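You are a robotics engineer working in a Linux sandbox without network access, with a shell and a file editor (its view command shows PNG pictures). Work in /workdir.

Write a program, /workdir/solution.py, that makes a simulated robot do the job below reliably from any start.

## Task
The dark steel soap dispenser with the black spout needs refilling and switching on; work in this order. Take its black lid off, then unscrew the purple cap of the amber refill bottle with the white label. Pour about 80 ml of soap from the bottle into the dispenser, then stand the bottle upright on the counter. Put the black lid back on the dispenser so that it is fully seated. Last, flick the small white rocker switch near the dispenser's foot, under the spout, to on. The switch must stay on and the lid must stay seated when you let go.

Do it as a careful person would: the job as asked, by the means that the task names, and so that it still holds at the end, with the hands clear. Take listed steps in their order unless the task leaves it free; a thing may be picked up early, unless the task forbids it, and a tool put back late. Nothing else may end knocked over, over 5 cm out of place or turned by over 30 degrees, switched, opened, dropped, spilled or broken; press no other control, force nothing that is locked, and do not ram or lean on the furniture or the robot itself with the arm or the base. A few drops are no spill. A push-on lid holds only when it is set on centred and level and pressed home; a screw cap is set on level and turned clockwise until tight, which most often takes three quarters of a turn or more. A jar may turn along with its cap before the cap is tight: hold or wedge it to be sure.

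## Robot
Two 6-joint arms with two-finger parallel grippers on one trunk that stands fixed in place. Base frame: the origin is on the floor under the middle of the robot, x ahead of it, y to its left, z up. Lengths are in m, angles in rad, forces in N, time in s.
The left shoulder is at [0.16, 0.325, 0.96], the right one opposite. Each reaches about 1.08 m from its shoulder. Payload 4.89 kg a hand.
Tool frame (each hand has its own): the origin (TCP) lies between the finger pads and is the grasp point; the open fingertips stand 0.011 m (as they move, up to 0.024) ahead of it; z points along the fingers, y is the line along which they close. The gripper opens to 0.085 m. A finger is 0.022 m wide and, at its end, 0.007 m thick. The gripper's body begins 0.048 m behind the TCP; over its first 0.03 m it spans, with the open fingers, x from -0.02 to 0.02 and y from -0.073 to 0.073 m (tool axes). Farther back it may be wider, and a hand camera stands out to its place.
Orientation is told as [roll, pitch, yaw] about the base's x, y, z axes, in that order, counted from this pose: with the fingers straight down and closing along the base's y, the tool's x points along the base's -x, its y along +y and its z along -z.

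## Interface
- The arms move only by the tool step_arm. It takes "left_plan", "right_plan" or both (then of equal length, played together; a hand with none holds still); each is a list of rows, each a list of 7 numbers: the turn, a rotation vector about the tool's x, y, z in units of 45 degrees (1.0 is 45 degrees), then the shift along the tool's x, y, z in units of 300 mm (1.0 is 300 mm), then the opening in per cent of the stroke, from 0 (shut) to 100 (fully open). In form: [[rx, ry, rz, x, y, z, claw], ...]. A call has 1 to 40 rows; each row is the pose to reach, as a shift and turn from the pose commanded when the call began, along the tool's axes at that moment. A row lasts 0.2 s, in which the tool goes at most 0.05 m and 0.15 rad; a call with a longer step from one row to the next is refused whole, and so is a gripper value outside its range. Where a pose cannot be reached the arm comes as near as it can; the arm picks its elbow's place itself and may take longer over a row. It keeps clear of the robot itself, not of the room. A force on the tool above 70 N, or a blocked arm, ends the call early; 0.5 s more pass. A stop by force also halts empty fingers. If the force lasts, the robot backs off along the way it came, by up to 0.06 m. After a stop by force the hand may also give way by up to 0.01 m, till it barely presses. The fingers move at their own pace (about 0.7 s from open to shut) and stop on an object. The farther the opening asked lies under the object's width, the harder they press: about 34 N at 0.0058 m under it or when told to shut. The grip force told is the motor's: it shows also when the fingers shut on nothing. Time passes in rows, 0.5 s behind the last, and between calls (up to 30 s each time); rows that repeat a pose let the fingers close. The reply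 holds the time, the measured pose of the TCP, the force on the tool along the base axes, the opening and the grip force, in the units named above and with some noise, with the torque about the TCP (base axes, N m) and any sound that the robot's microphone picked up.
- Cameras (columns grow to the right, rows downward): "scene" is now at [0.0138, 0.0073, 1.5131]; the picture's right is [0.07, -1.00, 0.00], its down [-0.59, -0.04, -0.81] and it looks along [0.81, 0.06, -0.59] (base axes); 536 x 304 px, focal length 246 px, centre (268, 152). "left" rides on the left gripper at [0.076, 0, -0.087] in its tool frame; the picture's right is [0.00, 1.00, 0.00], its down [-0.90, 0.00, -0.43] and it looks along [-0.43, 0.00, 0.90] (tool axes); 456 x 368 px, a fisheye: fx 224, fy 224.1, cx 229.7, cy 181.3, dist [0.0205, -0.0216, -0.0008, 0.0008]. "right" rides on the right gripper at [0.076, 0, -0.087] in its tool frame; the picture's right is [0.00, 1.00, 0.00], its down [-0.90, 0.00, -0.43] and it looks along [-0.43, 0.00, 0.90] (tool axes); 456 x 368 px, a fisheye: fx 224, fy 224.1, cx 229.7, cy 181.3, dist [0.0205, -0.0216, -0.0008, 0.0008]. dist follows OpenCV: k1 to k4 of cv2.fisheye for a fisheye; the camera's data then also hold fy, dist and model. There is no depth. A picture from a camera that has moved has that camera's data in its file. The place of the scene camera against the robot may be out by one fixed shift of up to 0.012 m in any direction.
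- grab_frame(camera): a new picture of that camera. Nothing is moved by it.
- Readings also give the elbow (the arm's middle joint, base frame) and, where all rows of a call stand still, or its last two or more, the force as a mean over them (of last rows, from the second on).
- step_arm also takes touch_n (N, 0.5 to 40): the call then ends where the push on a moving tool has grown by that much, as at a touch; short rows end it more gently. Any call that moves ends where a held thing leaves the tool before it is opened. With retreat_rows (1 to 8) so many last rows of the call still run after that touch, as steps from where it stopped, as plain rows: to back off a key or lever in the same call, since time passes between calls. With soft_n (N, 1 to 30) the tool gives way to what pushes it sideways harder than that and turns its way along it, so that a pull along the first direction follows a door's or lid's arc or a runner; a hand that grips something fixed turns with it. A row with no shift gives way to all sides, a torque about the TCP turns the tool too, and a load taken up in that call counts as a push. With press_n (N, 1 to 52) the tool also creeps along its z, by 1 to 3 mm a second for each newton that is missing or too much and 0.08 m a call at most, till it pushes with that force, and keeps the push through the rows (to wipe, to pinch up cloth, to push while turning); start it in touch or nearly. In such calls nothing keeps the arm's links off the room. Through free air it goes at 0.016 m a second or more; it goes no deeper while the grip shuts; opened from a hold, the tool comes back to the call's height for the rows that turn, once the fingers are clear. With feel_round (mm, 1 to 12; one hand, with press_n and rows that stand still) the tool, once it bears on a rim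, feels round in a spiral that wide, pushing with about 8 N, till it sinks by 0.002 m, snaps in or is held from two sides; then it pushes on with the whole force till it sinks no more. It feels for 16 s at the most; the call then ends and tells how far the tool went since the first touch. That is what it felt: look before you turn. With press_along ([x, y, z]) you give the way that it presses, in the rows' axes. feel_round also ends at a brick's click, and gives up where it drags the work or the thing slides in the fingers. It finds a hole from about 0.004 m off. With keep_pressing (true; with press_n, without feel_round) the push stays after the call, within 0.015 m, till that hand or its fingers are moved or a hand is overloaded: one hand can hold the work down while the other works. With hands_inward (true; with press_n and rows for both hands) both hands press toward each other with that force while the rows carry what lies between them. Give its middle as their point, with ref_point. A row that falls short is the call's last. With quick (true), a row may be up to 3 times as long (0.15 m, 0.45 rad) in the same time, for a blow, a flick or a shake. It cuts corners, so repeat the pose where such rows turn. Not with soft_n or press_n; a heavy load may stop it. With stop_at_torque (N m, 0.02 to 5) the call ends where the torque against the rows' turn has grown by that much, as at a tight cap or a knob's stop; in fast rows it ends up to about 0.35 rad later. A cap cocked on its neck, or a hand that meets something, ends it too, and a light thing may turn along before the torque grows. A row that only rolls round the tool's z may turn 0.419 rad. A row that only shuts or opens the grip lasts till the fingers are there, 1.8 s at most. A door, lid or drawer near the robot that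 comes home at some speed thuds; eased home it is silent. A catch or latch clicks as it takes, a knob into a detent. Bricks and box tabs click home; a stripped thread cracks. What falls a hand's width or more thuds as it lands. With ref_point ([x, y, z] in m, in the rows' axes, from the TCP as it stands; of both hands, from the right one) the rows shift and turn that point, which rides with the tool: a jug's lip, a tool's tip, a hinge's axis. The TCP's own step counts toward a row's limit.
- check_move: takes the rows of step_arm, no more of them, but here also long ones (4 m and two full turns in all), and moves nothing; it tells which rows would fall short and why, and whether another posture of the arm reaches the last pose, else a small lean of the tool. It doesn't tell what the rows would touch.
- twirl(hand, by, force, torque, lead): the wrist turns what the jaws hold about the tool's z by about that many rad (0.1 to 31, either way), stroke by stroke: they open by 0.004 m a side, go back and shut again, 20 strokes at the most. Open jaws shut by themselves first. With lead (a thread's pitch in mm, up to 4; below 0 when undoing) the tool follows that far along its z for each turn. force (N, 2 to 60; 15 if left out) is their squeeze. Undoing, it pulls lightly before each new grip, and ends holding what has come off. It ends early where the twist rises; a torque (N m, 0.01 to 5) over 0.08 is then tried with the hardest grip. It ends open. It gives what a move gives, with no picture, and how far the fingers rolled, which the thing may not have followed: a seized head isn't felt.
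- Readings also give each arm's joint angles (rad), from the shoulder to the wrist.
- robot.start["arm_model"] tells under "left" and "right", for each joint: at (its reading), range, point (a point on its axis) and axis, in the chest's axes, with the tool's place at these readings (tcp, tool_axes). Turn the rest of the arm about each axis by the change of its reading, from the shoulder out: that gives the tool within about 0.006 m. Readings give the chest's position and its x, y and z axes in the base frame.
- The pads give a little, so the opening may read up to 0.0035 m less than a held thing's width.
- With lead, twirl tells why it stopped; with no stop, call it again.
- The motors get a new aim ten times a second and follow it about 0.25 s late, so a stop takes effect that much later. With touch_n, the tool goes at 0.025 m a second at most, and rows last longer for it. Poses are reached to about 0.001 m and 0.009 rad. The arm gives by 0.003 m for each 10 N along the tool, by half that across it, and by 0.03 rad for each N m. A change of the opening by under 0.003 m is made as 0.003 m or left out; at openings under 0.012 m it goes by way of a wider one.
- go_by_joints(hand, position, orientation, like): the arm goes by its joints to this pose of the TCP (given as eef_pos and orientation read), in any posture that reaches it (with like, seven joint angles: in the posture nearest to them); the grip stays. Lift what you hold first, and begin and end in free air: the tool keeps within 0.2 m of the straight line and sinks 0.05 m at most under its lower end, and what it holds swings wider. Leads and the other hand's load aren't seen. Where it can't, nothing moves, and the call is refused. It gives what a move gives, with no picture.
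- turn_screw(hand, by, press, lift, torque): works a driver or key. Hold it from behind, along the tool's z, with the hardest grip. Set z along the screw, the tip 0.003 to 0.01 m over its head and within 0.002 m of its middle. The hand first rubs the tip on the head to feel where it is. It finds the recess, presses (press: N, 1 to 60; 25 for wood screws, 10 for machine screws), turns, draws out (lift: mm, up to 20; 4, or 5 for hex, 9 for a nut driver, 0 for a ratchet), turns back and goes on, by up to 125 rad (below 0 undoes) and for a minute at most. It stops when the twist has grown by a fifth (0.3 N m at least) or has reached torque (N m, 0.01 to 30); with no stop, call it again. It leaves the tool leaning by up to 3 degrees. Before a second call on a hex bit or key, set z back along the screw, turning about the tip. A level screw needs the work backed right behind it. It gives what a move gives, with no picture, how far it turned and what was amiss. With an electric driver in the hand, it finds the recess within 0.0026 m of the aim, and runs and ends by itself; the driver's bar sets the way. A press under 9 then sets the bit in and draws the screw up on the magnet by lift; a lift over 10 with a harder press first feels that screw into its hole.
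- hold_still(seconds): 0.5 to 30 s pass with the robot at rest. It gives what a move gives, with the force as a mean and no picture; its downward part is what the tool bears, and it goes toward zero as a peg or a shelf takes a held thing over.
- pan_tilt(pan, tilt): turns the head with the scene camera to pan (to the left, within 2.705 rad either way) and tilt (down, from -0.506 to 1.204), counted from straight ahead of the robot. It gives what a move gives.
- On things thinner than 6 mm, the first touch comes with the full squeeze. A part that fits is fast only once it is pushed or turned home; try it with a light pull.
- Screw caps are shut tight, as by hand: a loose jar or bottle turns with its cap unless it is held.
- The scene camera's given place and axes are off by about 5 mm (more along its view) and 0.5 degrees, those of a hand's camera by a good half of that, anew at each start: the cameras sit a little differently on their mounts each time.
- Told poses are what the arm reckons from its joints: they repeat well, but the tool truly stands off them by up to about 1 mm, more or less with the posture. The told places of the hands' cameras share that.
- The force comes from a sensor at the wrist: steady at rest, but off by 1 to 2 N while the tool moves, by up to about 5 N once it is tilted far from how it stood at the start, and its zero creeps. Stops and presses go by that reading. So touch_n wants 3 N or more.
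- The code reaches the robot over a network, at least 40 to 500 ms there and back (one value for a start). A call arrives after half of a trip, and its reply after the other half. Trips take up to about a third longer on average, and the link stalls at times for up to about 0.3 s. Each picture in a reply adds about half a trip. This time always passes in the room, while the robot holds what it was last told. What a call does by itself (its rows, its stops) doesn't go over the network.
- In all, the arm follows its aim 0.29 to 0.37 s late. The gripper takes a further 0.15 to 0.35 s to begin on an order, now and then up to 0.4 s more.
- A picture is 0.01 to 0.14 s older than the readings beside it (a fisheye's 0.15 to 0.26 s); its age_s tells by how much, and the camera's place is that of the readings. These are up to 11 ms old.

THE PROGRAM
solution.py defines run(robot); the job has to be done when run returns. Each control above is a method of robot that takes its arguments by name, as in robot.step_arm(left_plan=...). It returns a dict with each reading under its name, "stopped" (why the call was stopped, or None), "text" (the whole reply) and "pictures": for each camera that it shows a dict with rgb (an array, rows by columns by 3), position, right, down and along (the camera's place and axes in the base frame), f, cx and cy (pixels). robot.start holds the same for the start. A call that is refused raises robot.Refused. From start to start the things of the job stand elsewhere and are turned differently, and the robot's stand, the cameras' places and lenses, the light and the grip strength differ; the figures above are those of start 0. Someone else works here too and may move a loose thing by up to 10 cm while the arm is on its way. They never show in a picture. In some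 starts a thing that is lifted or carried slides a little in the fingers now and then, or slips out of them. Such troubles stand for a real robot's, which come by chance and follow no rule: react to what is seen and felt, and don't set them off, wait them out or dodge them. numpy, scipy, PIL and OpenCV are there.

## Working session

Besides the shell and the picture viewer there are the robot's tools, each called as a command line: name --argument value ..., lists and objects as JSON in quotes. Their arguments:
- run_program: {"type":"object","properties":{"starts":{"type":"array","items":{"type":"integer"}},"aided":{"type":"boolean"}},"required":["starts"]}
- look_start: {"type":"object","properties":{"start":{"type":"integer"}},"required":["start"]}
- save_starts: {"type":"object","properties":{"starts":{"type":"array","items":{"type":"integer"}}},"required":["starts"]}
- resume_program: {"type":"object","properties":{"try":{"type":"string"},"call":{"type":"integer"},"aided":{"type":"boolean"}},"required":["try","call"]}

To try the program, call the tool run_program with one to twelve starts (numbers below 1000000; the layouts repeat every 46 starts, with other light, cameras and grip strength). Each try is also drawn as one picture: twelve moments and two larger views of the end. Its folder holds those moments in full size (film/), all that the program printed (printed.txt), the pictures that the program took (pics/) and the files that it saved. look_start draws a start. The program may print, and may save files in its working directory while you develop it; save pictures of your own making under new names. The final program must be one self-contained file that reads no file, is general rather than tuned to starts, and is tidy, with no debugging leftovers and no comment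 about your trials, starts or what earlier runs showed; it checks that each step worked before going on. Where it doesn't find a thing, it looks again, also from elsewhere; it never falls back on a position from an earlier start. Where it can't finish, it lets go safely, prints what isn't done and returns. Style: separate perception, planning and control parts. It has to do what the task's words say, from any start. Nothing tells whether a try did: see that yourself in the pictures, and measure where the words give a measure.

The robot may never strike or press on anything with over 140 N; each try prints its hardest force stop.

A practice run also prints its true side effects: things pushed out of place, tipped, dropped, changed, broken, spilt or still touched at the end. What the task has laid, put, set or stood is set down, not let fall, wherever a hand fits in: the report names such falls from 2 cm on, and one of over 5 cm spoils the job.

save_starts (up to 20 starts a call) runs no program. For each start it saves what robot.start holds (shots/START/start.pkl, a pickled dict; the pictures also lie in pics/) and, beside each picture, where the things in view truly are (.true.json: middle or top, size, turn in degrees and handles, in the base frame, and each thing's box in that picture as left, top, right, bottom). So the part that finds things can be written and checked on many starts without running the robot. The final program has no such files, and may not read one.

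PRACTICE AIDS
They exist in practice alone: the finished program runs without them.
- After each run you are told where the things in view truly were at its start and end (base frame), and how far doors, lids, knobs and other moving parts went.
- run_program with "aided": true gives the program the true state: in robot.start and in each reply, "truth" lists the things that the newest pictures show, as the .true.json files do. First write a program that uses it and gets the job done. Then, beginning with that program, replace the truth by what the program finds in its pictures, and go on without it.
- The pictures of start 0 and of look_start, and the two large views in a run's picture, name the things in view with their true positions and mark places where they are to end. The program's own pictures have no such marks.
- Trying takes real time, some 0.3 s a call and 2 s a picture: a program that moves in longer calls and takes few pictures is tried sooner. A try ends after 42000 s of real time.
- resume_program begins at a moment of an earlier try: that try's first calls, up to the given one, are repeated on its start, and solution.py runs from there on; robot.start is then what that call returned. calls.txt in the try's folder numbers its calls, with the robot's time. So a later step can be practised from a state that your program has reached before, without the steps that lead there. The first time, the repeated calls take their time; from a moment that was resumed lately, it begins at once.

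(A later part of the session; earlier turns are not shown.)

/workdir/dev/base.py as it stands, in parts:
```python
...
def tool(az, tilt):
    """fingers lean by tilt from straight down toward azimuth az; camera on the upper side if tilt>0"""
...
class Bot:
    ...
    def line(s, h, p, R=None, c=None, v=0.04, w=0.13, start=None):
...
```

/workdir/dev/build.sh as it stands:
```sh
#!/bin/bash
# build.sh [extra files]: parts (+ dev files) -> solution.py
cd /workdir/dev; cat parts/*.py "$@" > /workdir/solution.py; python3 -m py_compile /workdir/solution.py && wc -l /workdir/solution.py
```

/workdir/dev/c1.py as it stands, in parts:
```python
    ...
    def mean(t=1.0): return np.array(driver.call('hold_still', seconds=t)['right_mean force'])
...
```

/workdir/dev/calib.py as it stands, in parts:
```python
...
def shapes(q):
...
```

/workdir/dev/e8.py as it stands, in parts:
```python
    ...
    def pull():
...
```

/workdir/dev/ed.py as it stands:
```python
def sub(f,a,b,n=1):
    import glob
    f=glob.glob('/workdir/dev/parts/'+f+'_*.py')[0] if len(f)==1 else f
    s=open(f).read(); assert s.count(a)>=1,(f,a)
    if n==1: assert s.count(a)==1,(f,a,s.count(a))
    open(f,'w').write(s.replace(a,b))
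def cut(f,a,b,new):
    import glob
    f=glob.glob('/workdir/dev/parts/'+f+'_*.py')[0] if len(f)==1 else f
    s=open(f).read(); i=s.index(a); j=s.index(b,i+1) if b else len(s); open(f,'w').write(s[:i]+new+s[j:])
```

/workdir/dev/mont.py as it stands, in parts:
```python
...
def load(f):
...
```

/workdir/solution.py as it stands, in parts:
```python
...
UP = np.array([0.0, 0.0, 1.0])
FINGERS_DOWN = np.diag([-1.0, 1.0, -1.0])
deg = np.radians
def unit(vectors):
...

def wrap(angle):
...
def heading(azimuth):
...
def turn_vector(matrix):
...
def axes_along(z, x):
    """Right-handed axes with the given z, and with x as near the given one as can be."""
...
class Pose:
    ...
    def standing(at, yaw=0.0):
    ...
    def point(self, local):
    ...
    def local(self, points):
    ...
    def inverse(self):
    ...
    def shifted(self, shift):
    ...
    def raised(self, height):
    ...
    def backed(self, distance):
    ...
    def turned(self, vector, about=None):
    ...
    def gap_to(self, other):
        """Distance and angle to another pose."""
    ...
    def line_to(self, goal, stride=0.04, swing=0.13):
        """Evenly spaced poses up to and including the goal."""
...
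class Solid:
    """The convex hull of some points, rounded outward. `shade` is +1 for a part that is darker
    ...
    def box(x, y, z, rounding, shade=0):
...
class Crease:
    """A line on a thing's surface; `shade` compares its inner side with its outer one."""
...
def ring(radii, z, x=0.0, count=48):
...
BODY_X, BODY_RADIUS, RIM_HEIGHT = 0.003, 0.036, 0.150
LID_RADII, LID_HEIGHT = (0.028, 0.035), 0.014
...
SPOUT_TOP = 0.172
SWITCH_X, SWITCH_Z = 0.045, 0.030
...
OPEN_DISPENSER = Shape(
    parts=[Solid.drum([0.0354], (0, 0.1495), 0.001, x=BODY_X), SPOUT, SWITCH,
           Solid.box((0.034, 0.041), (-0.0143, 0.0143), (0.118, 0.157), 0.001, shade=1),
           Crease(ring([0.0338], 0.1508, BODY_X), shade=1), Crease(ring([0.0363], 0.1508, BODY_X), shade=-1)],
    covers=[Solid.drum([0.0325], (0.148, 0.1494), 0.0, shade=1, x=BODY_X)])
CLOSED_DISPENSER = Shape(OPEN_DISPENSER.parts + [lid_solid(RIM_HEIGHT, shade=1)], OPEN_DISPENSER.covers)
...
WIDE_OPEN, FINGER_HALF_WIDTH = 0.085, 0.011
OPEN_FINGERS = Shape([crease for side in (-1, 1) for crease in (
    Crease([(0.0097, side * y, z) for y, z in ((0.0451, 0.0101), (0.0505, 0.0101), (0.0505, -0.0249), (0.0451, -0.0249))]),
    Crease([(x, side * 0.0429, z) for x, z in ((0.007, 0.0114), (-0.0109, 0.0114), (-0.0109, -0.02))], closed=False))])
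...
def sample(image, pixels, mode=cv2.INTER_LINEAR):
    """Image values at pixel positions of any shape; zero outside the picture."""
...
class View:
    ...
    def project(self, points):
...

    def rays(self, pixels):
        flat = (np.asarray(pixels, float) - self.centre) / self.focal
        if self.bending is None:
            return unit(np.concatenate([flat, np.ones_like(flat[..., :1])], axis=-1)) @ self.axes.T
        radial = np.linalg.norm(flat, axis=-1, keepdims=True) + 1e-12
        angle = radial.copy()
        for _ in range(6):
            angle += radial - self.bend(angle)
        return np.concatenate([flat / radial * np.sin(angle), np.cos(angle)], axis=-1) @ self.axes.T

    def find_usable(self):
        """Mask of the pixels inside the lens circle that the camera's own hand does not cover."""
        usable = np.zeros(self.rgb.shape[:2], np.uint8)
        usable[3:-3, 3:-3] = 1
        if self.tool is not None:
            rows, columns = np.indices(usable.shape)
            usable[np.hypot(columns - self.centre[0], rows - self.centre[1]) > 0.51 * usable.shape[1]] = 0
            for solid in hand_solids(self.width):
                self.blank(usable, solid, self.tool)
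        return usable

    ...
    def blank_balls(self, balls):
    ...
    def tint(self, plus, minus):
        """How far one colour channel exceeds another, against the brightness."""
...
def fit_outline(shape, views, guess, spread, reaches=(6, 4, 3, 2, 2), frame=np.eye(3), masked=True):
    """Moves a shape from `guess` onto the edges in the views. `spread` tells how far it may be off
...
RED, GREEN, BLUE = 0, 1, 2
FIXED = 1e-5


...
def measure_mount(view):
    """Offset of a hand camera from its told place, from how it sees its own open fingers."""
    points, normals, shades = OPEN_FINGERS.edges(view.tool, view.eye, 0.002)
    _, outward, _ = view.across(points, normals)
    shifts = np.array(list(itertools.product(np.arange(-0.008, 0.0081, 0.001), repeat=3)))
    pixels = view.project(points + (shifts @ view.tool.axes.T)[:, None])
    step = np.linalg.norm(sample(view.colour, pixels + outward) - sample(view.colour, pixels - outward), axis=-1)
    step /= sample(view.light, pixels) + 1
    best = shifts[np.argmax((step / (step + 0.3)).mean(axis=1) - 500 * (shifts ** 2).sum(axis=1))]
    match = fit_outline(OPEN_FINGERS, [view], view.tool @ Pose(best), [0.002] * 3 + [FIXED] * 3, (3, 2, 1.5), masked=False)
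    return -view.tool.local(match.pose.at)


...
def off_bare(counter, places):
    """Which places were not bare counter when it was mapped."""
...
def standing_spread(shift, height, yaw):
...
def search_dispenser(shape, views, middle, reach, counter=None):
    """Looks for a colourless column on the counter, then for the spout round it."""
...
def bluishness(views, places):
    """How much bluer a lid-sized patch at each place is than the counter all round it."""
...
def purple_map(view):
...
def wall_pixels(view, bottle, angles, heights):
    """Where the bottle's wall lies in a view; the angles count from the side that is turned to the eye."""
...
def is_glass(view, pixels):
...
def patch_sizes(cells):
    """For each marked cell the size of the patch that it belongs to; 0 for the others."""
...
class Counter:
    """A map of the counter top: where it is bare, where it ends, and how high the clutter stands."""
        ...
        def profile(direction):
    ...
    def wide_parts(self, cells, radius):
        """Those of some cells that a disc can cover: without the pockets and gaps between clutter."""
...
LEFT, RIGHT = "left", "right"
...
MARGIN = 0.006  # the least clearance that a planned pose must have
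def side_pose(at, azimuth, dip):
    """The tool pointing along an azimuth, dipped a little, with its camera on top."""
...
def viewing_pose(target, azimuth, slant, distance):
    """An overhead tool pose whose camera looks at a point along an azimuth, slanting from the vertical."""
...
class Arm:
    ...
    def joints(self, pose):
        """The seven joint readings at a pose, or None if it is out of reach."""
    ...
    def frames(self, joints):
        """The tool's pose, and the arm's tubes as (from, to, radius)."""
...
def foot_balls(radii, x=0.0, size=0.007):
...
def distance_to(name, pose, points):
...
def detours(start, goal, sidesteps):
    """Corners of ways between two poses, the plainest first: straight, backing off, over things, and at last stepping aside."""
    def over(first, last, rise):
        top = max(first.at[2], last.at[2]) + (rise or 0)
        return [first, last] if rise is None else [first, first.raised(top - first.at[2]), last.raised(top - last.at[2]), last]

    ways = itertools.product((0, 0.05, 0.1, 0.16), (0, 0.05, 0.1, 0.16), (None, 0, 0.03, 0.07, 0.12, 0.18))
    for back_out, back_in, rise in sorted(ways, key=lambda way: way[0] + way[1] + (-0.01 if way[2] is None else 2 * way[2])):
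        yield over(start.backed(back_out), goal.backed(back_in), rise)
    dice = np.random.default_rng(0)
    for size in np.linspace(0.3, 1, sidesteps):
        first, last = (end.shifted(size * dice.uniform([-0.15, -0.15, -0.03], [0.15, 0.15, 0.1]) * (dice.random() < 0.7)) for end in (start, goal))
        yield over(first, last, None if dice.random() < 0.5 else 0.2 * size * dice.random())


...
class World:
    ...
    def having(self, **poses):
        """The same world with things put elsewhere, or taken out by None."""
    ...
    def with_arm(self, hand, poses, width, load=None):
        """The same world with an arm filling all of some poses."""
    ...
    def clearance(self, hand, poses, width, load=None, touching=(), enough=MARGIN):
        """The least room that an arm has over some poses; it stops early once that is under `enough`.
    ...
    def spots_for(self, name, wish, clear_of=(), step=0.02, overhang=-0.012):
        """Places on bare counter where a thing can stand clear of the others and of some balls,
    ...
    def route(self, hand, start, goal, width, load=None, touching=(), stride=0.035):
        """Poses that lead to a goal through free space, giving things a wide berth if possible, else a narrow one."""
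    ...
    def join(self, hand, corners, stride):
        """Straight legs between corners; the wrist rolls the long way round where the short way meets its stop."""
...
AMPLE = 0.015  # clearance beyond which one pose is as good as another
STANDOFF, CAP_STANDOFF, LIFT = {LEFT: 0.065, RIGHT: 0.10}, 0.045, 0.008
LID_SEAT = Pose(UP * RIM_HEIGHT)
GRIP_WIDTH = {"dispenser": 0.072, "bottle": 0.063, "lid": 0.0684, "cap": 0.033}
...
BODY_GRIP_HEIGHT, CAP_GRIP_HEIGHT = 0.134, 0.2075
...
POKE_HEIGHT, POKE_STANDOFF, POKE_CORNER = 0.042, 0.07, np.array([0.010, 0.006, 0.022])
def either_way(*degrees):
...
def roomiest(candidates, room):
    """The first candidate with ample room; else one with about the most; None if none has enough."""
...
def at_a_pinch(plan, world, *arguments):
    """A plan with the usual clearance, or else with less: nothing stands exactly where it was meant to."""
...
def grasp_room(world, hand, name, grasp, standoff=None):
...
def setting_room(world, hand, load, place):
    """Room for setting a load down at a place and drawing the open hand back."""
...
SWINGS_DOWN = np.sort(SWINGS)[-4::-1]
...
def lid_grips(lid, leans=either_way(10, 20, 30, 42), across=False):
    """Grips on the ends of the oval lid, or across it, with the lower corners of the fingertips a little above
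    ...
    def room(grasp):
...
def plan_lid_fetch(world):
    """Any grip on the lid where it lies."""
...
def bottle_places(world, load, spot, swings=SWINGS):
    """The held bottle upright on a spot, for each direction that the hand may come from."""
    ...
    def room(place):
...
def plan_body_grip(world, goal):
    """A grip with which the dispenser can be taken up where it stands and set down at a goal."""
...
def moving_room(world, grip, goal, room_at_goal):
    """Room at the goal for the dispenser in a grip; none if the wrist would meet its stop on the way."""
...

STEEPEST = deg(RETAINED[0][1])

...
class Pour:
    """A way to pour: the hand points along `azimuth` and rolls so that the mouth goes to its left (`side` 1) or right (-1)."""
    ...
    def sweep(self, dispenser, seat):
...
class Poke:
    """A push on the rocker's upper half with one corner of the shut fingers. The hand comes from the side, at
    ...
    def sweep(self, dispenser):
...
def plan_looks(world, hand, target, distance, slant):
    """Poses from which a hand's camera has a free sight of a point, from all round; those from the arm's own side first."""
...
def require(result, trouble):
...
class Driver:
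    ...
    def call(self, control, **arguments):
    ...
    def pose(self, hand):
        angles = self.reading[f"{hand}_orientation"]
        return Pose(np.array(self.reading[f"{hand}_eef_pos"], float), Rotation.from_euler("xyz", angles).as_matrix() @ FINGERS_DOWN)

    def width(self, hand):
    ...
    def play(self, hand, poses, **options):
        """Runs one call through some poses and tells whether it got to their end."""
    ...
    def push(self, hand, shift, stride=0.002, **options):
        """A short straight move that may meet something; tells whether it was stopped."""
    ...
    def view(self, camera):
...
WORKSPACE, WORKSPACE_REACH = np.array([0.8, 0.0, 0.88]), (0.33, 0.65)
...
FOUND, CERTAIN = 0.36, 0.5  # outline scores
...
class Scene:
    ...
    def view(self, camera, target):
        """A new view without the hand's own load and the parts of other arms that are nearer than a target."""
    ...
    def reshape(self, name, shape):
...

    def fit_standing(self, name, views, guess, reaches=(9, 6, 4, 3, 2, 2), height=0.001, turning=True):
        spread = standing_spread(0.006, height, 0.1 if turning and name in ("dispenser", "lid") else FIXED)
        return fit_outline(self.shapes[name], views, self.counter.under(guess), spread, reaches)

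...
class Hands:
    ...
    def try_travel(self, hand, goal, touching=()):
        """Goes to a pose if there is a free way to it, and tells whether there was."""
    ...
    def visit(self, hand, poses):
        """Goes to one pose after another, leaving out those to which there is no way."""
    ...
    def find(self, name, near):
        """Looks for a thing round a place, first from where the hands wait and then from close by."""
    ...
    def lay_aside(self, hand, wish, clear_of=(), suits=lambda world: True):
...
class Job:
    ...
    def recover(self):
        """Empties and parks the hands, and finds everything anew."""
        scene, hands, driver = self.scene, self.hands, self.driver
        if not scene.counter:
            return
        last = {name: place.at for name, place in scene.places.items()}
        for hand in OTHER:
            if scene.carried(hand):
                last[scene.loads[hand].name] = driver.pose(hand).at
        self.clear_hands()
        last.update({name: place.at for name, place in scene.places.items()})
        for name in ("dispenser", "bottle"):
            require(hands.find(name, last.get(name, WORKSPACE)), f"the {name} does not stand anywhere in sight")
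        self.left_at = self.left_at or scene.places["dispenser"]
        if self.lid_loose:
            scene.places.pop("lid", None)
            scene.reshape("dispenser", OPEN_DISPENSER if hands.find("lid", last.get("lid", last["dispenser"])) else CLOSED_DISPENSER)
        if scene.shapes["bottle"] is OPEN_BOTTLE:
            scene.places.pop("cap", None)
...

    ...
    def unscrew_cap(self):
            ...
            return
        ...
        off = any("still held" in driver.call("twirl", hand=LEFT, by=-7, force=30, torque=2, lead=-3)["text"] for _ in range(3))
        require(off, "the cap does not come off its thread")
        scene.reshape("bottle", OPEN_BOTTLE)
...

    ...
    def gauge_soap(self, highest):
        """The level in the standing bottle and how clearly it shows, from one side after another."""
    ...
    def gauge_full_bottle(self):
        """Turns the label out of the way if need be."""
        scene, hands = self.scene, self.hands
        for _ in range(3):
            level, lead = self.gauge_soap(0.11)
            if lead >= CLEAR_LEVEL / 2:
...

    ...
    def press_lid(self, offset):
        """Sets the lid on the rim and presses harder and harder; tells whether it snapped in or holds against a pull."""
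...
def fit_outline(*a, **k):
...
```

```bash
cd /workdir/dev && python3 -c "import black" 2>&1 | tail -1; python3 -c "import pyflakes" 2>&1 | tail -1; cp -r parts parts_before_tidy; ./build.sh; python3 - <<'E'
import ast,re,collections
src=open('/workdir/solution.py').read(); t=ast.parse(src)
names=collections.Counter(re.findall(r'[A-Za-z_]\w*',src))
defs=set()
for n in ast.walk(t):
    if isinstance(n,(ast.FunctionDef,ast.ClassDef)): defs.add(n.name)
    if isinstance(n,ast.Name) and isinstance(n.ctx,ast.Store): defs.add(n.id)
    if isinstance(n,ast.Attribute) and isinstance(n.ctx,ast.Store): defs.add(n.attr)
    if isinstance(n,ast.alias): defs.add(n.asname or n.name)
print([d for d in defs if names[d]<2])
for f in ast.walk(t):
    if isinstance(f,ast.FunctionDef):
        loads={n.id for n in ast.walk(f) if isinstance(n,ast.Name) and isinstance(n.ctx,ast.Load)}
        st={n.id for n in ast.walk(f) if isinstance(n,ast.Name) and isinstance(n.ctx,ast.Store)}|{a.arg for a in f.args.args}
        u=st-loads-{'_','self'}
        if u: print(f.name,u)
E
awk 'length>120{print substr(FILENAME,7,1) FNR ":" $0}' parts/*.py
```

```text
ModuleNotFoundError: No module named 'black'
ModuleNotFoundError: No module named 'pyflakes'
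2154 /workdir/solution.py
['rays', '__matmul__']
measure_mount {'shades'}
hides {'eye'}
gauge_full_bottle {'scene'}
seat_lid {'driver'}
c9:BOTTLE_PROFILE = ((0.030, 0.0), (0.033, 0.004), (0.033, 0.115), (0.0324, 0.133), (0.0313, 0.142), (0.0281, 0.150), (0.0125, 0.180))
c13:RETAINED = ((1, 125), (4, 121), (7, 118), (12, 115), (16, 112), (24, 108), (38, 104), (63, 100), (88, 96), (125, 90), (220, 85), (320, 80))
c43:    Crease([(0.0097, side * y, z) for y, z in ((0.0451, 0.0101), (0.0505, 0.0101), (0.0505, -0.0249), (0.0451, -0.0249))]),
c57:        solids.append(Solid.box((-0.012, 0.012), (side * half, side * (half + 0.010)), (tip - 0.04, tip + 0.001), 0.001))
e25:    match = fit_outline(OPEN_FINGERS, [view], view.tool @ Pose(best), [0.002] * 3 + [FIXED] * 3, (3, 2, 1.5), masked=False)
e96:        inside, outside = (sample(blue, view.project(places[:, None] + ring([radius], z, count=8))) for radius, z in ((0.019, LID_HEIGHT), (0.05, 0.0)))
e107:    matches = [fit_outline(shape, views, guess, standing_spread(0.008, 0.001, 0.5), (9, 6, 4, 3, 2, 2)) for guess in guesses]
e108:    return max(matches, key=lambda match: match.score * np.sqrt(match.shown) * (bluishness(views, match.pose.at[None])[0] > 0))
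e115:        amber = cv2.blur(np.clip((np.minimum(view.tint(RED, BLUE), 1.6 * view.tint(GREEN, BLUE)) - 0.12) / 0.15, 0, 1), (3, 3))
e130:    return cv2.blur(np.clip((np.minimum(view.tint(BLUE, GREEN), 2 * view.tint(RED, GREEN)) - 0.03) / 0.08, 0, 1), (3, 3))
e140:    scores = np.mean([sample(purple_map(view), view.project(places + UP * 0.008)) for view in views], axis=0) - off_bare(counter, places)
e143:    guess = Pose(places[(scores > 0.8 * scores.max()) & (np.linalg.norm(places - places[scores.argmax()], axis=1) < 0.03)].mean(axis=0))
e155:    return fit_outline(shape, views, Pose(middle), standing_spread(0.01, 0.01 if height_reach else 0.001, FIXED), (9, 6, 4, 3, 2, 2))
e166:    """Where a tall thing is between the pads. It may have slid down, and tilted about the line along which they close."""
e174:    return max([still] + slid, key=lambda match: match.score + 0.12 * (match is still) - 0.5 * match.pose.gap_to(expected)[1])
e178:    """Where a flat thing is between the pads. It is taken to be where it was grasped, unless it has clearly slid or turned."""
e186:    return max([still] + slid, key=lambda match: match.score + 0.1 * (match is still) - 0.4 * match.pose.gap_to(expected)[1])
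f16:    return is_glass(view, wall_pixels(view, bottle, np.arcsin(np.linspace(-0.85, 0.85, 30)), np.linspace(0.035, 0.09, 8))).mean() > 0.45
f29:            evidence += (np.clip(step, -0.25, 0.25) * ndimage.minimum_filter(is_glass(view, pixels), (25, 3))).sum(axis=1)
g25:        unframed = [plain & self.wide_parts(patch_sizes(known & inside & ~plain) < 6, 0.03) for plain, (_, known) in zip(plains, flats)]
g68:        inward = max((heading(angle) for angle in deg(np.arange(-20, 21))), key=lambda way: np.square(np.diff(profile(way))).sum())
h88:        tubes = [(middle, first - 0.01 * unit(first - middle), 0.058), (first - 0.025 * inward, second, 0.047), (second - 0.025 * link, third, 0.047),
h96:        return min(self.upper + self.lower - span - 0.001, 0.05 * to_stops, 0.1 * (abs(joints[5]) - deg(12)), 0.1 * (deg(143) - abs(joints[5])))
h100:        links = [np.linspace([*a, radius], [*b, radius], count) for (a, b, radius), count in zip(self.frames(joints)[1], (13, 6, 6, 6))]
h104:        for y, z, radius in ((0.02, -0.075, 0.022), (0.04 + 0.2 * width, -0.066, 0.018), (half + 0.014, tip - 0.056, 0.016),
h118:# What each thing fills where it stands, as rounded slabs: (x of the middle, half length, half width, rounding, bottom, top).
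h120:    "dispenser": [(BODY_X, 0, 0, BODY_RADIUS, 0, RIM_HEIGHT + LID_HEIGHT), (0.07, 0.036, 0.014, 0.003, 0.146, SPOUT_TOP),
h129:    "dispenser": np.array([(BODY_X, 0, z, BODY_RADIUS) for z in (0.04, 0.07, 0.1, 0.13)] + foot_balls([BODY_RADIUS], BODY_X)
h149:    """Corners of ways between two poses, the plainest first: straight, backing off, over things, and at last stepping aside."""
h152:        return [first, last] if rise is None else [first, first.raised(top - first.at[2]), last.raised(top - last.at[2]), last]
h155:    for back_out, back_in, rise in sorted(ways, key=lambda way: way[0] + way[1] + (-0.01 if way[2] is None else 2 * way[2])):
h159:        first, last = (end.shifted(size * dice.uniform([-0.15, -0.15, -0.03], [0.15, 0.15, 0.1]) * (dice.random() < 0.7)) for end in (start, goal))
h187:        return replace(self, bulk={**self.bulk, hand: np.vstack([self.balls(hand, pose, width, load) for pose in poses])})
h224:            gaps = [(distance_to(other, pose, own[:, :3]) - own[:, 3]).min() for other, pose in self.things.items() if other != name]
h257:                stops = [Pose(path[-1].at + (corner.at - path[-1].at) * part, arm.frames(before + (after - before) * part)[0].axes)
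i58:    return held if held < MARGIN else min(held, grasp_room(world.having(**{load.name: place}), hand, load.name, place @ load.seat.inverse()))
i63:    return world.having(**{load.name: None}).route(hand, start, goal, GRIP_WIDTH[load.name], load, [load.name]) is not None
i94:    return roomiest(lid_grips(world.things["dispenser"] @ LID_SEAT), lambda grip: grasp_room(world, LEFT, "dispenser", grip))
i110:                                                     grasp_room(world, LEFT, "dispenser", seated @ lid.inverse() @ grip)))
i132:        if (setting_room(world, LEFT, load, place) >= MARGIN and plan_lid_fetch(world.having(lid=Pose.standing(spot, azimuth)))
i147:    grips = [Pose(bottle.point(UP * CAP_GRIP_HEIGHT), axes_along(-bottle.axes[:, 2], -heading(bearing + roll))) for roll in either_way(50, 100, 140)]
i163:            if place and suits(world.having(bottle=place).with_arm(RIGHT, [place @ load.seat.inverse()], GRIP_WIDTH["bottle"])):
i169:    """A place where the other hand reaches the cap. As the bottle stays in the hand, that may be at the counter's edge."""
i171:    spots = (spot for overhang in (-0.012, 0.008) for spot in world.spots_for("bottle", dispenser - [0, 0.2, 0], (), 0.015, overhang)
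i180:    places = (place for spot in spots for place in bottle_places(world, load, spot, -SWINGS_DOWN) if abs(wrap(place.yaw - here.yaw)) > deg(45))
i189:        found = min(found, world.clearance(hand, [Pose(np.r_[above, tool.at[2]], tool.axes)], GRIP_WIDTH[load.name], load) + MARGIN)
i195:    return roomiest((Pose.standing(spot, (tool @ load.seat).yaw + swing) for spot in spots for swing in either_way(45, 90)), room)
i211:    return room if room >= MARGIN and abs(arm.joints(grip)[6] - arm.joints(goal @ load.seat.inverse())[6]) < np.pi else -1.0
i221:            if all(need(world.having(dispenser=pose, bottle=None)) for pose in (farther, place) for need in needs) and plan_body_grip(world, place):
i242:    """A way to pour: the hand points along `azimuth` and rolls so that the mouth goes to its left (`side` 1) or right (-1)."""
i251:        mouth = dispenser.point((BODY_X, 0, height)) - toward * np.interp(tilt, deg([0, 40, 60, 70]), [0.14, 0.08, 0.02, 0.003])
i261:    pours = [Pour(bearing + swing, side, rise) for rise in (0.0, 0.016) for side in (1, -1) for swing in either_way(15, 30, 45, 60)]
i262:    return (pour for pour in pours if world.clearance(RIGHT, pour.sweep(dispenser, load.seat), GRIP_WIDTH["bottle"], load, enough=0.008) >= 0.008)
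i291:        return Pose(dispenser.point((SWITCH_X - depth, 0, height)) - axes @ (POKE_CORNER * [1, np.sign(self.angle), 1]), axes)
i302:                    lambda poke: world.clearance(RIGHT, poke.sweep(world.things["dispenser"]), 0.0, touching=["dispenser"]))
i323:    """Poses from which a hand's camera has a free sight of a point, from all round; those from the arm's own side first."""
i326:        pose = viewing_pose(target, bearing + swing, slant, distance) if hand == LEFT else side_viewing_pose(target, bearing + swing, slant, distance)
i329:        blocks += [(cdist(sight, balls[:, :3]) - balls[:, 3]).min() for owner, balls in world.bulk.items() if owner != hand]
j30:        self.sounds.update(word for line in self.reading["text"].splitlines() if line.startswith("heard") for word in re.findall(r"\w+", line))
j35:        return Pose(np.array(self.reading[f"{hand}_eef_pos"], float), Rotation.from_euler("xyz", angles).as_matrix() @ FINGERS_DOWN)
j49:        rows = [[*(turn_vector(start.axes.T @ pose.axes) / deg(45)).tolist(), *(start.local(pose.at) / 0.3).tolist(), claw] for pose in poses]
j56:            require(self.play(hand, (poses + poses[-1:])[-40:], **options), f"the {hand} hand was stopped: {self.reading['stopped']}")
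j76:        self.call("go_by_joints", hand=hand, position=pose.at.tolist(), orientation=angles.tolist(), like=joints.tolist())
k8:PARKED = {LEFT: viewing_pose((0.52, 0.34, 1.32), deg(-10), deg(48), 0.0), RIGHT: side_pose((0.58, -0.44, 1.18), deg(22), deg(18))}
k10:    {LEFT: viewing_pose((0.56, -0.05, 1.34), 0.0, deg(45), 0.0), RIGHT: side_pose((0.60, -0.22, 1.22), deg(15), deg(24))},
k11:    {LEFT: viewing_pose((0.62, 0.15, 1.33), deg(-15), deg(32), 0.0), RIGHT: side_pose((0.66, -0.10, 1.24), deg(10), deg(32))},
k12:    {LEFT: viewing_pose((0.62, 0.50, 1.33), deg(-30), deg(40), 0.0), RIGHT: side_pose((0.68, -0.55, 1.22), deg(35), deg(24))},
k45:                view.blank_balls(balls[np.linalg.norm(balls[:, :3] - view.eye, axis=1) < np.linalg.norm(target - view.eye)])
k64:        dispenser = search_dispenser(self.shapes["dispenser"], views, np.r_[WORKSPACE[:2], bottle.pose.at[2]], WORKSPACE_REACH)
k68:        self.counter = Counter(views, np.mean([pose.at[2] for pose in found.values()]), [(self.shapes[name], pose) for name, pose in found.items()])
k86:            return candidate.score + np.mean([second.score if second.shown > 0.4 else FOUND for second in seconds]) + 0.06 * (candidate is match)
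k136:        path = world.route(hand, self.driver.pose(hand), goal, self.driver.width(hand), load, touching, 0.02 if load else 0.035)
k174:            planned_for, grasp = self.scene.places[name], require(at_a_pinch(plan, self.scene.world), f"there is no room to reach the {name}")
k182:            far = self.driver.pose(hand).gap_to(grasp)[0] > 2 * standoff and self.scene.world.clearance(hand, [lookout], WIDE_OPEN) >= AMPLE
k225:        require(self.driver.push(hand, -UP * (LIFT + 0.012), 0.0012, touch_n=3.5), f"the {name} did not meet the counter")
k249:        self.driver.play(hand, [tool, *itertools.takewhile(lambda pose: room(pose) >= least, tool.line_to(tool.backed(STANDOFF[hand]), 0.015))])
l66:            scene.reshape("dispenser", OPEN_DISPENSER if hands.find("lid", last.get("lid", last["dispenser"])) else CLOSED_DISPENSER)
l130:            hold = require(at_a_pinch(plan_steadying, scene.world.having(bottle=None)), "there is no room to hold the dispenser")
l150:        self.hands.lay_aside(LEFT, scene.places["dispenser"].at + 0.16 * heading(deg(125)), np.vstack(keep), plan_lid_pick)
l165:        off = any("still held" in driver.call("twirl", hand=LEFT, by=-7, force=30, torque=2, lead=-3)["text"] for _ in range(3))
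l180:            for _ in self.hands.visit(hand, plan_looks(scene.world, hand, scene.places["bottle"].at + UP * 0.05, 0.26, deg(58))):
l265:            keep.append(scene.world.with_arm(RIGHT, switching[2].sweep(switching[1]), 0.0).bulk[RIGHT] + [0, 0, 0, AMPLE])
l290:            if hands.try_travel(LEFT, over.shifted(UP * height - aside * unit(over.axes[:, 0] * [1, 1, 0]))) or not aside:
l292:        require(any(self.press_lid(offset) for offset in [np.zeros(3), *ring([0.003], 0.0, count=6)]), "the lid does not snap on")
l309:        """Sets the lid on the rim and presses harder and harder; tells whether it snapped in or holds against a pull."""
l335:        _, place, poke = require(at_a_pinch(plan_switching, scene.world, [driver.pose(LEFT)]), "the switch is out of reach")
l358:        driver.push(RIGHT, poke.pose(dispenser, 0.009 + 0.0003 * newtons).at - driver.pose(RIGHT).at, 0.001, touch_n=newtons)
l369:            if scene.loads[LEFT] and moving_room(scene.world.having(beam=None), self.driver.pose(LEFT), home, setting_room) < MARGIN:
l372:                home = require(at_a_pinch(plan_way_home, scene.world.having(beam=None), home), "its place is out of reach")
```

```bash
cd /workdir/dev && cat > tidy.txt <<'E'
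@c9
BOTTLE_PROFILE = ((0.030, 0.0), (0.033, 0.004), (0.033, 0.115), (0.0324, 0.133), (0.0313, 0.142), (0.0281, 0.150),
                  (0.0125, 0.180))
@c13
RETAINED = ((1, 125), (4, 121), (7, 118), (12, 115), (16, 112), (24, 108), (38, 104), (63, 100), (88, 96), (125, 90),
            (220, 85), (320, 80))
@c43
Crease([(0.0097, side * y, z)
        for y, z in ((0.0451, 0.0101), (0.0505, 0.0101), (0.0505, -0.0249), (0.0451, -0.0249))]),
@c57
pad = (side * half, side * (half + 0.010))
solids.append(Solid.box((-0.012, 0.012), pad, (tip - 0.04, tip + 0.001), 0.001))
@e25
spread = [0.002] * 3 + [FIXED] * 3
match = fit_outline(OPEN_FINGERS, [view], view.tool @ Pose(best), spread, (3, 2, 1.5), masked=False)
@e96
inside, outside = (sample(blue, view.project(places[:, None] + ring([radius], z, count=8)))
                   for radius, z in ((0.019, LID_HEIGHT), (0.05, 0.0)))
@e107
matches = [fit_outline(shape, views, guess, standing_spread(0.008, 0.001, 0.5), WIDE_FIT) for guess in guesses]
@e108
bluish = bluishness(views, np.array([match.pose.at for match in matches])) > 0
return matches[np.argmax(bluish * [match.score * np.sqrt(match.shown) for match in matches])]
@e115
warmth = np.minimum(view.tint(RED, BLUE), 1.6 * view.tint(GREEN, BLUE))
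amber = cv2.blur(np.clip((warmth - 0.12) / 0.15, 0, 1), (3, 3))
@e130
purple = np.minimum(view.tint(BLUE, GREEN), 2 * view.tint(RED, GREEN))
return cv2.blur(np.clip((purple - 0.03) / 0.08, 0, 1), (3, 3))
@e140
scores = np.mean([sample(purple_map(view), view.project(places + UP * 0.008)) for view in views], axis=0)
scores -= off_bare(counter, places)
@e143
near_best = np.linalg.norm(places - places[scores.argmax()], axis=1) < 0.03
guess = Pose(places[near_best & (scores > 0.8 * scores.max())].mean(axis=0))
@e155
spread = standing_spread(0.01, 0.01 if height_reach else 0.001, FIXED)
return fit_outline(shape, views, Pose(middle), spread, WIDE_FIT)
@e166
"""Where a tall thing is between the pads. It may have slid down, and tilted about their line of closing."""
@e174
return max([still] + slid,
           key=lambda match: match.score + 0.12 * (match is still) - 0.5 * match.pose.gap_to(expected)[1])
@e178
"""Where a flat thing is between the pads: where it was grasped, unless it has clearly slid or turned."""
@e186
return max([still] + slid,
           key=lambda match: match.score + 0.1 * (match is still) - 0.4 * match.pose.gap_to(expected)[1])
@f16
pixels = wall_pixels(view, bottle, np.arcsin(np.linspace(-0.85, 0.85, 30)), np.linspace(0.035, 0.09, 8))
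return is_glass(view, pixels).mean() > 0.45
@f29
off_label = ndimage.minimum_filter(is_glass(view, pixels), (25, 3))
evidence += (np.clip(step, -0.25, 0.25) * off_label).sum(axis=1)
@g25
unframed = [plain & self.wide_parts(patch_sizes(known & inside & ~plain) < 6, 0.03)
            for plain, (_, known) in zip(plains, flats)]
@g68
inward = max(map(heading, deg(np.arange(-20, 21))), key=lambda way: np.square(np.diff(profile(way))).sum())
@h88
tubes = [(middle, first - 0.01 * unit(first - middle), 0.058),
         (first - 0.025 * inward, second, 0.047),
         (second - 0.025 * link, third, 0.047),
@h96
to_wrist_limits = min(abs(joints[5]) - deg(12), deg(143) - abs(joints[5]))
return min(self.upper + self.lower - span - 0.001, 0.05 * to_stops, 0.1 * to_wrist_limits)
@h100
links = [np.linspace([*a, radius], [*b, radius], count)
         for (a, b, radius), count in zip(self.frames(joints)[1], (13, 6, 6, 6))]
@h104
for y, z, radius in ((0.02, -0.075, 0.022), (0.04 + 0.2 * width, -0.066, 0.018),
                     (half + 0.014, tip - 0.056, 0.016),
@h118
# What each thing fills where it stands, as slabs: (x of the middle, half length, half width, rounding, bottom, top).
@h120
"dispenser": [(BODY_X, 0, 0, BODY_RADIUS, 0, RIM_HEIGHT + LID_HEIGHT),
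              (0.07, 0.036, 0.014, 0.003, 0.146, SPOUT_TOP),
@h129
"dispenser": np.array([(BODY_X, 0, z, BODY_RADIUS) for z in (0.04, 0.07, 0.1, 0.13)]
                      + foot_balls([BODY_RADIUS], BODY_X)
@h149
"""Corners of ways between two poses, the plainest first: straight, backing off, over things, stepping aside."""
@h152
if rise is None:
    return [first, last]
top = max(first.at[2], last.at[2]) + rise
return [first, first.raised(top - first.at[2]), last.raised(top - last.at[2]), last]
@h151
@h155
for back_out, back_in, rise in sorted(ways, key=extra_length):
@h159
first, last = (end.shifted(size * dice.uniform([-0.15, -0.15, -0.03], [0.15, 0.15, 0.1])
                           * (dice.random() < 0.7)) for end in (start, goal))
@h187
balls = np.vstack([self.balls(hand, pose, width, load) for pose in poses])
return replace(self, bulk={**self.bulk, hand: balls})
@h224
gaps = [(distance_to(other, pose, own[:, :3]) - own[:, 3]).min()
        for other, pose in self.things.items() if other != name]
@h257
stops = [Pose(path[-1].at + (corner.at - path[-1].at) * part,
              arm.frames(before + (after - before) * part)[0].axes)
@i58
if held < MARGIN:
    return held
return min(held, grasp_room(world.having(**{load.name: place}), hand, load.name, place @ load.seat.inverse()))
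@i63
return bool(world.having(**{load.name: None}).route(hand, start, goal, GRIP_WIDTH[load.name], load, [load.name]))
@i94
grips = lid_grips(world.things["dispenser"] @ LID_SEAT)
return roomiest(grips, lambda grip: grasp_room(world, LEFT, "dispenser", grip))
@i109
return roomiest(lid_grips(lid), lambda grip: min(
    grasp_room(world, LEFT, "lid", grip), grasp_room(world, LEFT, "dispenser", seated @ lid.inverse() @ grip)))
@i110
@i132
if (setting_room(world, LEFT, load, place) >= MARGIN
        and plan_lid_fetch(world.having(lid=Pose.standing(spot, azimuth)))
@i147
grips = [Pose(bottle.point(UP * CAP_GRIP_HEIGHT), axes_along(-bottle.axes[:, 2], -heading(bearing + roll)))
         for roll in either_way(50, 100, 140)]
@i163
if place and suits(world.having(bottle=place).with_arm(
        RIGHT, [place @ load.seat.inverse()], GRIP_WIDTH["bottle"])):
@i169
"""A place where the other hand reaches the cap. The bottle stays in the hand, so that may be at the very edge."""
@i171
spots = (spot for overhang in (-0.012, 0.008)
         for spot in world.spots_for("bottle", dispenser - [0, 0.2, 0], (), 0.015, overhang)
@i180
places = (place for spot in spots for place in bottle_places(world, load, spot, -SWINGS_DOWN)
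          if abs(wrap(place.yaw - here.yaw)) > deg(45))
@i188
above = Pose(np.r_[(place @ load.seat.inverse()).at[:2], tool.at[2]], tool.axes)
@i189
found = min(found, world.clearance(hand, [above], GRIP_WIDTH[load.name], load) + MARGIN)
@i195
yaw = (tool @ load.seat).yaw
return roomiest((Pose.standing(spot, yaw + swing) for spot in spots for swing in either_way(45, 90)), room)
@i211
if room < MARGIN or abs(arm.joints(grip)[6] - arm.joints(goal @ load.seat.inverse())[6]) >= np.pi:
    return -1.0
return room
@i221
worlds = [world.having(dispenser=pose, bottle=None) for pose in (farther, place)]
if all(need(moved) for moved in worlds for need in needs) and plan_body_grip(world, place):
@i242
"""A way to pour: the hand points along `azimuth` and rolls the mouth to its left (`side` 1) or right (-1)."""
@i251
short = np.interp(tilt, deg([0, 40, 60, 70]), [0.14, 0.08, 0.02, 0.003])
mouth = dispenser.point((BODY_X, 0, height)) - toward * short
@i261
pours = [Pour(bearing + swing, side, rise)
         for rise in (0.0, 0.016) for side in (1, -1) for swing in either_way(15, 30, 45, 60)]
@i262
return (pour for pour in pours if world.clearance(
    RIGHT, pour.sweep(dispenser, load.seat), GRIP_WIDTH["bottle"], load, enough=POUR_MARGIN) >= POUR_MARGIN)
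@i291
corner = POKE_CORNER * [1, np.sign(self.angle), 1]
return Pose(dispenser.point((SWITCH_X - depth, 0, height)) - axes @ corner, axes)
@i302
lambda poke: world.clearance(RIGHT, poke.sweep(dispenser), 0.0, touching=["dispenser"]))
@i301
dispenser = world.things["dispenser"]
return roomiest([Poke(deg(angle)) for angle in (65, -65, 58, -58, 72, -72)],
@i323
"""Poses from which a hand's camera has a free sight of a point; those from the arm's own side first."""
@i326
pose = (viewing_pose if hand == LEFT else side_viewing_pose)(target, bearing + swing, slant, distance)
@i329
blocks += [(cdist(sight, balls[:, :3]) - balls[:, 3]).min()
           for owner, balls in world.bulk.items() if owner != hand]
@j30
heard = [line for line in self.reading["text"].splitlines() if line.startswith("heard")]
self.sounds.update(re.findall(r"\w+", " ".join(heard)))
@j34
axes = Rotation.from_euler("xyz", self.reading[f"{hand}_orientation"]).as_matrix() @ FINGERS_DOWN
@j35
return Pose(np.array(self.reading[f"{hand}_eef_pos"], float), axes)
@j49
rows = [np.r_[turn_vector(start.axes.T @ pose.axes) / deg(45), start.local(pose.at) / 0.3, claw].tolist()
        for pose in poses]
@j56
finished = self.play(hand, (poses + poses[-1:])[-40:], **options)
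require(finished, f"the {hand} hand was stopped: {self.reading['stopped']}")
@j76
self.call("go_by_joints", hand=hand, position=pose.at.tolist(), orientation=angles.tolist(),
          like=joints.tolist())
@k8
PARKED = {LEFT: viewing_pose((0.52, 0.34, 1.32), deg(-10), deg(48), 0.0),
          RIGHT: side_pose((0.58, -0.44, 1.18), deg(22), deg(18))}
@k10
{LEFT: viewing_pose((0.56, -0.05, 1.34), 0.0, deg(45), 0.0),
 RIGHT: side_pose((0.60, -0.22, 1.22), deg(15), deg(24))},
@k11
{LEFT: viewing_pose((0.62, 0.15, 1.33), deg(-15), deg(32), 0.0),
 RIGHT: side_pose((0.66, -0.10, 1.24), deg(10), deg(32))},
@k12
{LEFT: viewing_pose((0.62, 0.50, 1.33), deg(-30), deg(40), 0.0),
 RIGHT: side_pose((0.68, -0.55, 1.22), deg(35), deg(24))},
@k45
nearer = np.linalg.norm(balls[:, :3] - view.eye, axis=1) < np.linalg.norm(target - view.eye)
view.blank_balls(balls[nearer])
@k64
middle = np.r_[WORKSPACE[:2], bottle.pose.at[2]]
dispenser = search_dispenser(self.shapes["dispenser"], views, middle, WORKSPACE_REACH)
@k68
level = np.mean([pose.at[2] for pose in found.values()])
self.counter = Counter(views, level, [(self.shapes[name], pose) for name, pose in found.items()])
@k86
backing = np.mean([second.score if second.shown > 0.4 else FOUND for second in seconds])
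return candidate.score + backing + 0.06 * (candidate is match)
@k136
stride = 0.02 if load else 0.035
path = world.route(hand, self.driver.pose(hand), goal, self.driver.width(hand), load, touching, stride)
@k174
planned_for = self.scene.places[name]
grasp = require(at_a_pinch(plan, self.scene.world), f"there is no room to reach the {name}")
@k182
far = (self.driver.pose(hand).gap_to(grasp)[0] > 2 * standoff
       and self.scene.world.clearance(hand, [lookout], WIDE_OPEN) >= AMPLE)
@k225
touched = self.driver.push(hand, -UP * (LIFT + 0.012), 0.0012, touch_n=3.5)
require(touched, f"the {name} did not meet the counter")
@k249
way_out = tool.line_to(tool.backed(STANDOFF[hand]), 0.015)
self.driver.play(hand, [tool, *itertools.takewhile(lambda pose: room(pose) >= least, way_out)])
@l66
lies_about = hands.find("lid", last.get("lid", last["dispenser"]))
scene.reshape("dispenser", OPEN_DISPENSER if lies_about else CLOSED_DISPENSER)
@l130
hold = at_a_pinch(plan_steadying, scene.world.having(bottle=None))
require(hold, "there is no room to hold the dispenser")
@l150
wish = scene.places["dispenser"].at + 0.16 * heading(deg(125))
self.hands.lay_aside(LEFT, wish, np.vstack(keep), plan_lid_pick)
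@l165
replies = (driver.call("twirl", hand=LEFT, by=-7, force=30, torque=2, lead=-3) for _ in range(3))
@l166
require(any("still held" in reply["text"] for reply in replies), "the cap does not come off its thread")
@l180
looks = plan_looks(scene.world, hand, scene.places["bottle"].at + UP * 0.05, 0.26, deg(58))
for _ in self.hands.visit(hand, looks):
@l264
if switching:
    _, place, poke = switching
    keep.append(scene.world.with_arm(RIGHT, poke.sweep(place), 0.0).bulk[RIGHT] + [0, 0, 0, AMPLE])
@l265
@l290
lookout = over.shifted(UP * height - aside * unit(over.axes[:, 0] * [1, 1, 0]))
if hands.try_travel(LEFT, lookout) or not aside:
@l292
offsets = [np.zeros(3), *ring([0.003], 0.0, count=6)]
require(any(self.press_lid(offset) for offset in offsets), "the lid does not snap on")
@l309
"""Sets the lid on the rim and presses ever harder; tells whether it snapped in or holds against a pull."""
@l335
plan = at_a_pinch(plan_switching, scene.world, [driver.pose(LEFT)])
_, place, poke = require(plan, "the switch is out of reach")
@l358
pressed = poke.pose(dispenser, 0.009 + 0.0003 * newtons)
driver.push(RIGHT, pressed.at - driver.pose(RIGHT).at, 0.001, touch_n=newtons)
@l369
world = scene.world.having(beam=None)
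if scene.loads[LEFT] and moving_room(world, self.driver.pose(LEFT), home, setting_room) < MARGIN:
@l372
home = require(at_a_pinch(plan_way_home, world, home), "its place is out of reach")
E
cat > x6.py <<'E'
import re,glob
edits={}
for blk in open('tidy.txt').read().split('\n@'):
    blk=blk.lstrip('@'); head,_,body=blk.partition('\n'); edits.setdefault(head[0],{})[int(head[1:])]=[l for l in body.split('\n') if l]
for f,es in edits.items():
    p=glob.glob(f'parts/{f}_*.py')[0]; L=open(p).read().split('\n')
    for n in sorted(es,reverse=True):
        ind=re.match(' *',L[n-1])[0]
        if len(L[n-1])<=120: print(f,n,'short:',L[n-1].strip()[:100])
        L[n-1:n]=[ind+l for l in es[n]]
    open(p,'w').write('\n'.join(L))
exec(open('ed.py').read())
sub('h','''    ways = itertools.product((0, 0.05''','''    def extra_length(way):
        back_out, back_in, rise = way
        return back_out + back_in + (-0.01 if rise is None else 2 * rise)

    ways = itertools.product((0, 0.05''')
sub('e','FIXED = 1e-5\n','FIXED = 1e-5  # the spread of what may not move in a fit\nWIDE_FIT = (9, 6, 4, 3, 2, 2)  # pixels that a rough guess is searched round, step by step\n')
sub('k','reaches=(9, 6, 4, 3, 2, 2)','reaches=WIDE_FIT')
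sub('i','STEEPEST = deg(RETAINED[0][1])','STEEPEST, POUR_MARGIN = deg(RETAINED[0][1]), 0.008')
sub('e','points, normals, shades = OPEN_FINGERS','points, normals, _ = OPEN_FINGERS')
sub('l','''        scene, hands = self.scene, self.hands
        for _ in range(3):
            level, lead = self.gauge_soap(0.11)''','''        hands = self.hands
        for _ in range(3):
            level, lead = self.gauge_soap(0.11)''')
sub('l','''        scene, hands, driver = self.scene, self.hands, self.driver
        if not self.lid_loose:''','''        scene, hands = self.scene, self.hands
        if not self.lid_loose:''')
cut('d','    def rays(self','    def find_usable','')
for p in sorted(glob.glob('parts/*.py')):
    s=open(p).read().strip('\n')
    open(p,'w').write(('' if 'a_geo' in p else '\n\n')+s+'\n')
E
python3 x6.py; ./build.sh; awk 'length>120{print substr(FILENAME,7,1) FNR ":" $0}' parts/*.py; python3 -c "import ast;ast.parse(open('../solution.py').read())"; cat build.sh; grep -n -B3 -A3 "^$" ../solution.py | awk 'BEGIN{b=0}{}' ; python3 - <<'E'
import re
s=open('/workdir/solution.py').read(); print(len(re.findall(r'\n\n\n\n',s)))
E
```

```text
h 151 short: top = max(first.at[2], last.at[2]) + (rise or 0)
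i 301 short: return roomiest([Poke(deg(angle)) for angle in (65, -65, 58, -58, 72, -72)],
i 188 short: above = (place @ load.seat.inverse()).at[:2]
i 109 short: return roomiest(lid_grips(lid), lambda grip: min(grasp_room(world, LEFT, "lid", grip),
j 34 short: angles = self.reading[f"{hand}_orientation"]
l 264 short: if switching:
l 166 short: require(off, "the cap does not come off its thread")
2223 /workdir/solution.py
#!/bin/bash
# build.sh [extra files]: parts (+ dev files) -> solution.py
cd /workdir/dev; cat parts/*.py "$@" > /workdir/solution.py; python3 -m py_compile /workdir/solution.py && wc -l /workdir/solution.py
0
```

```bash
cd /workdir/dev; ls; cat dd.sh; cat build.sh; wc -l parts/*.py ../solution.py
```

```text
X.py
base.py
build.sh
c1.py
calib.pkl
calib.py
d1.txt
d2.txt
dd.sh
dry.py
dv.py
e1.py
e2.py
e3.py
e4.py
e5.py
e6.py
e7.py
e8.py
e9.py
ed.py
ev.py
g1.py
g2.py
heldflat.pkl
inject.py
kin.py
layouts.pkl
lg.sh
lib.py
lv.py
mk.py
mkstates.py
mont.py
p_cam.py
parts
parts_before_tidy
resume.py
shift.pkl
states.pkl
states_old.pkl
tagged.pkl
tidy.txt
wrap.py
x.py
x1.py
x2.py
x3.py
x4.py
x5.py
x6.py
x7.py
#!/bin/bash
# dd.sh seeds
cd /workdir/dev; (python3 dry.py "range(0,36,2)" "$1" > d1.txt 2>&1 & python3 dry.py "range(1,36,2)" "$1" > d2.txt 2>&1; wait); cat d1.txt d2.txt | sort -n -k1,1 -s
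#!/bin/bash
# build.sh [extra files]: parts (+ dev files) -> solution.py
cd /workdir/dev; cat parts/*.py "$@" > /workdir/solution.py; python3 -m py_compile /workdir/solution.py && wc -l /workdir/solution.py
   117 parts/a_geometry.py
   103 parts/b_shapes.py
    66 parts/c_things.py
   163 parts/d_views.py
   204 parts/e_finding.py
    37 parts/f_soap.py
   117 parts/g_counter.py
   280 parts/h_arms.py
   350 parts/i_plans.py
    89 parts/j_control.py
   280 parts/k_scene.py
   417 parts/l_job.py
  2223 ../solution.py
  4446 total
```

```bash
cd /workdir/dev; time Q=300 timeout 560 ./dd.sh "[0,1]" 2>&1 | tail -40
```

```text
real	1m34.747s
user	2m42.570s
sys	0m0.435s
```

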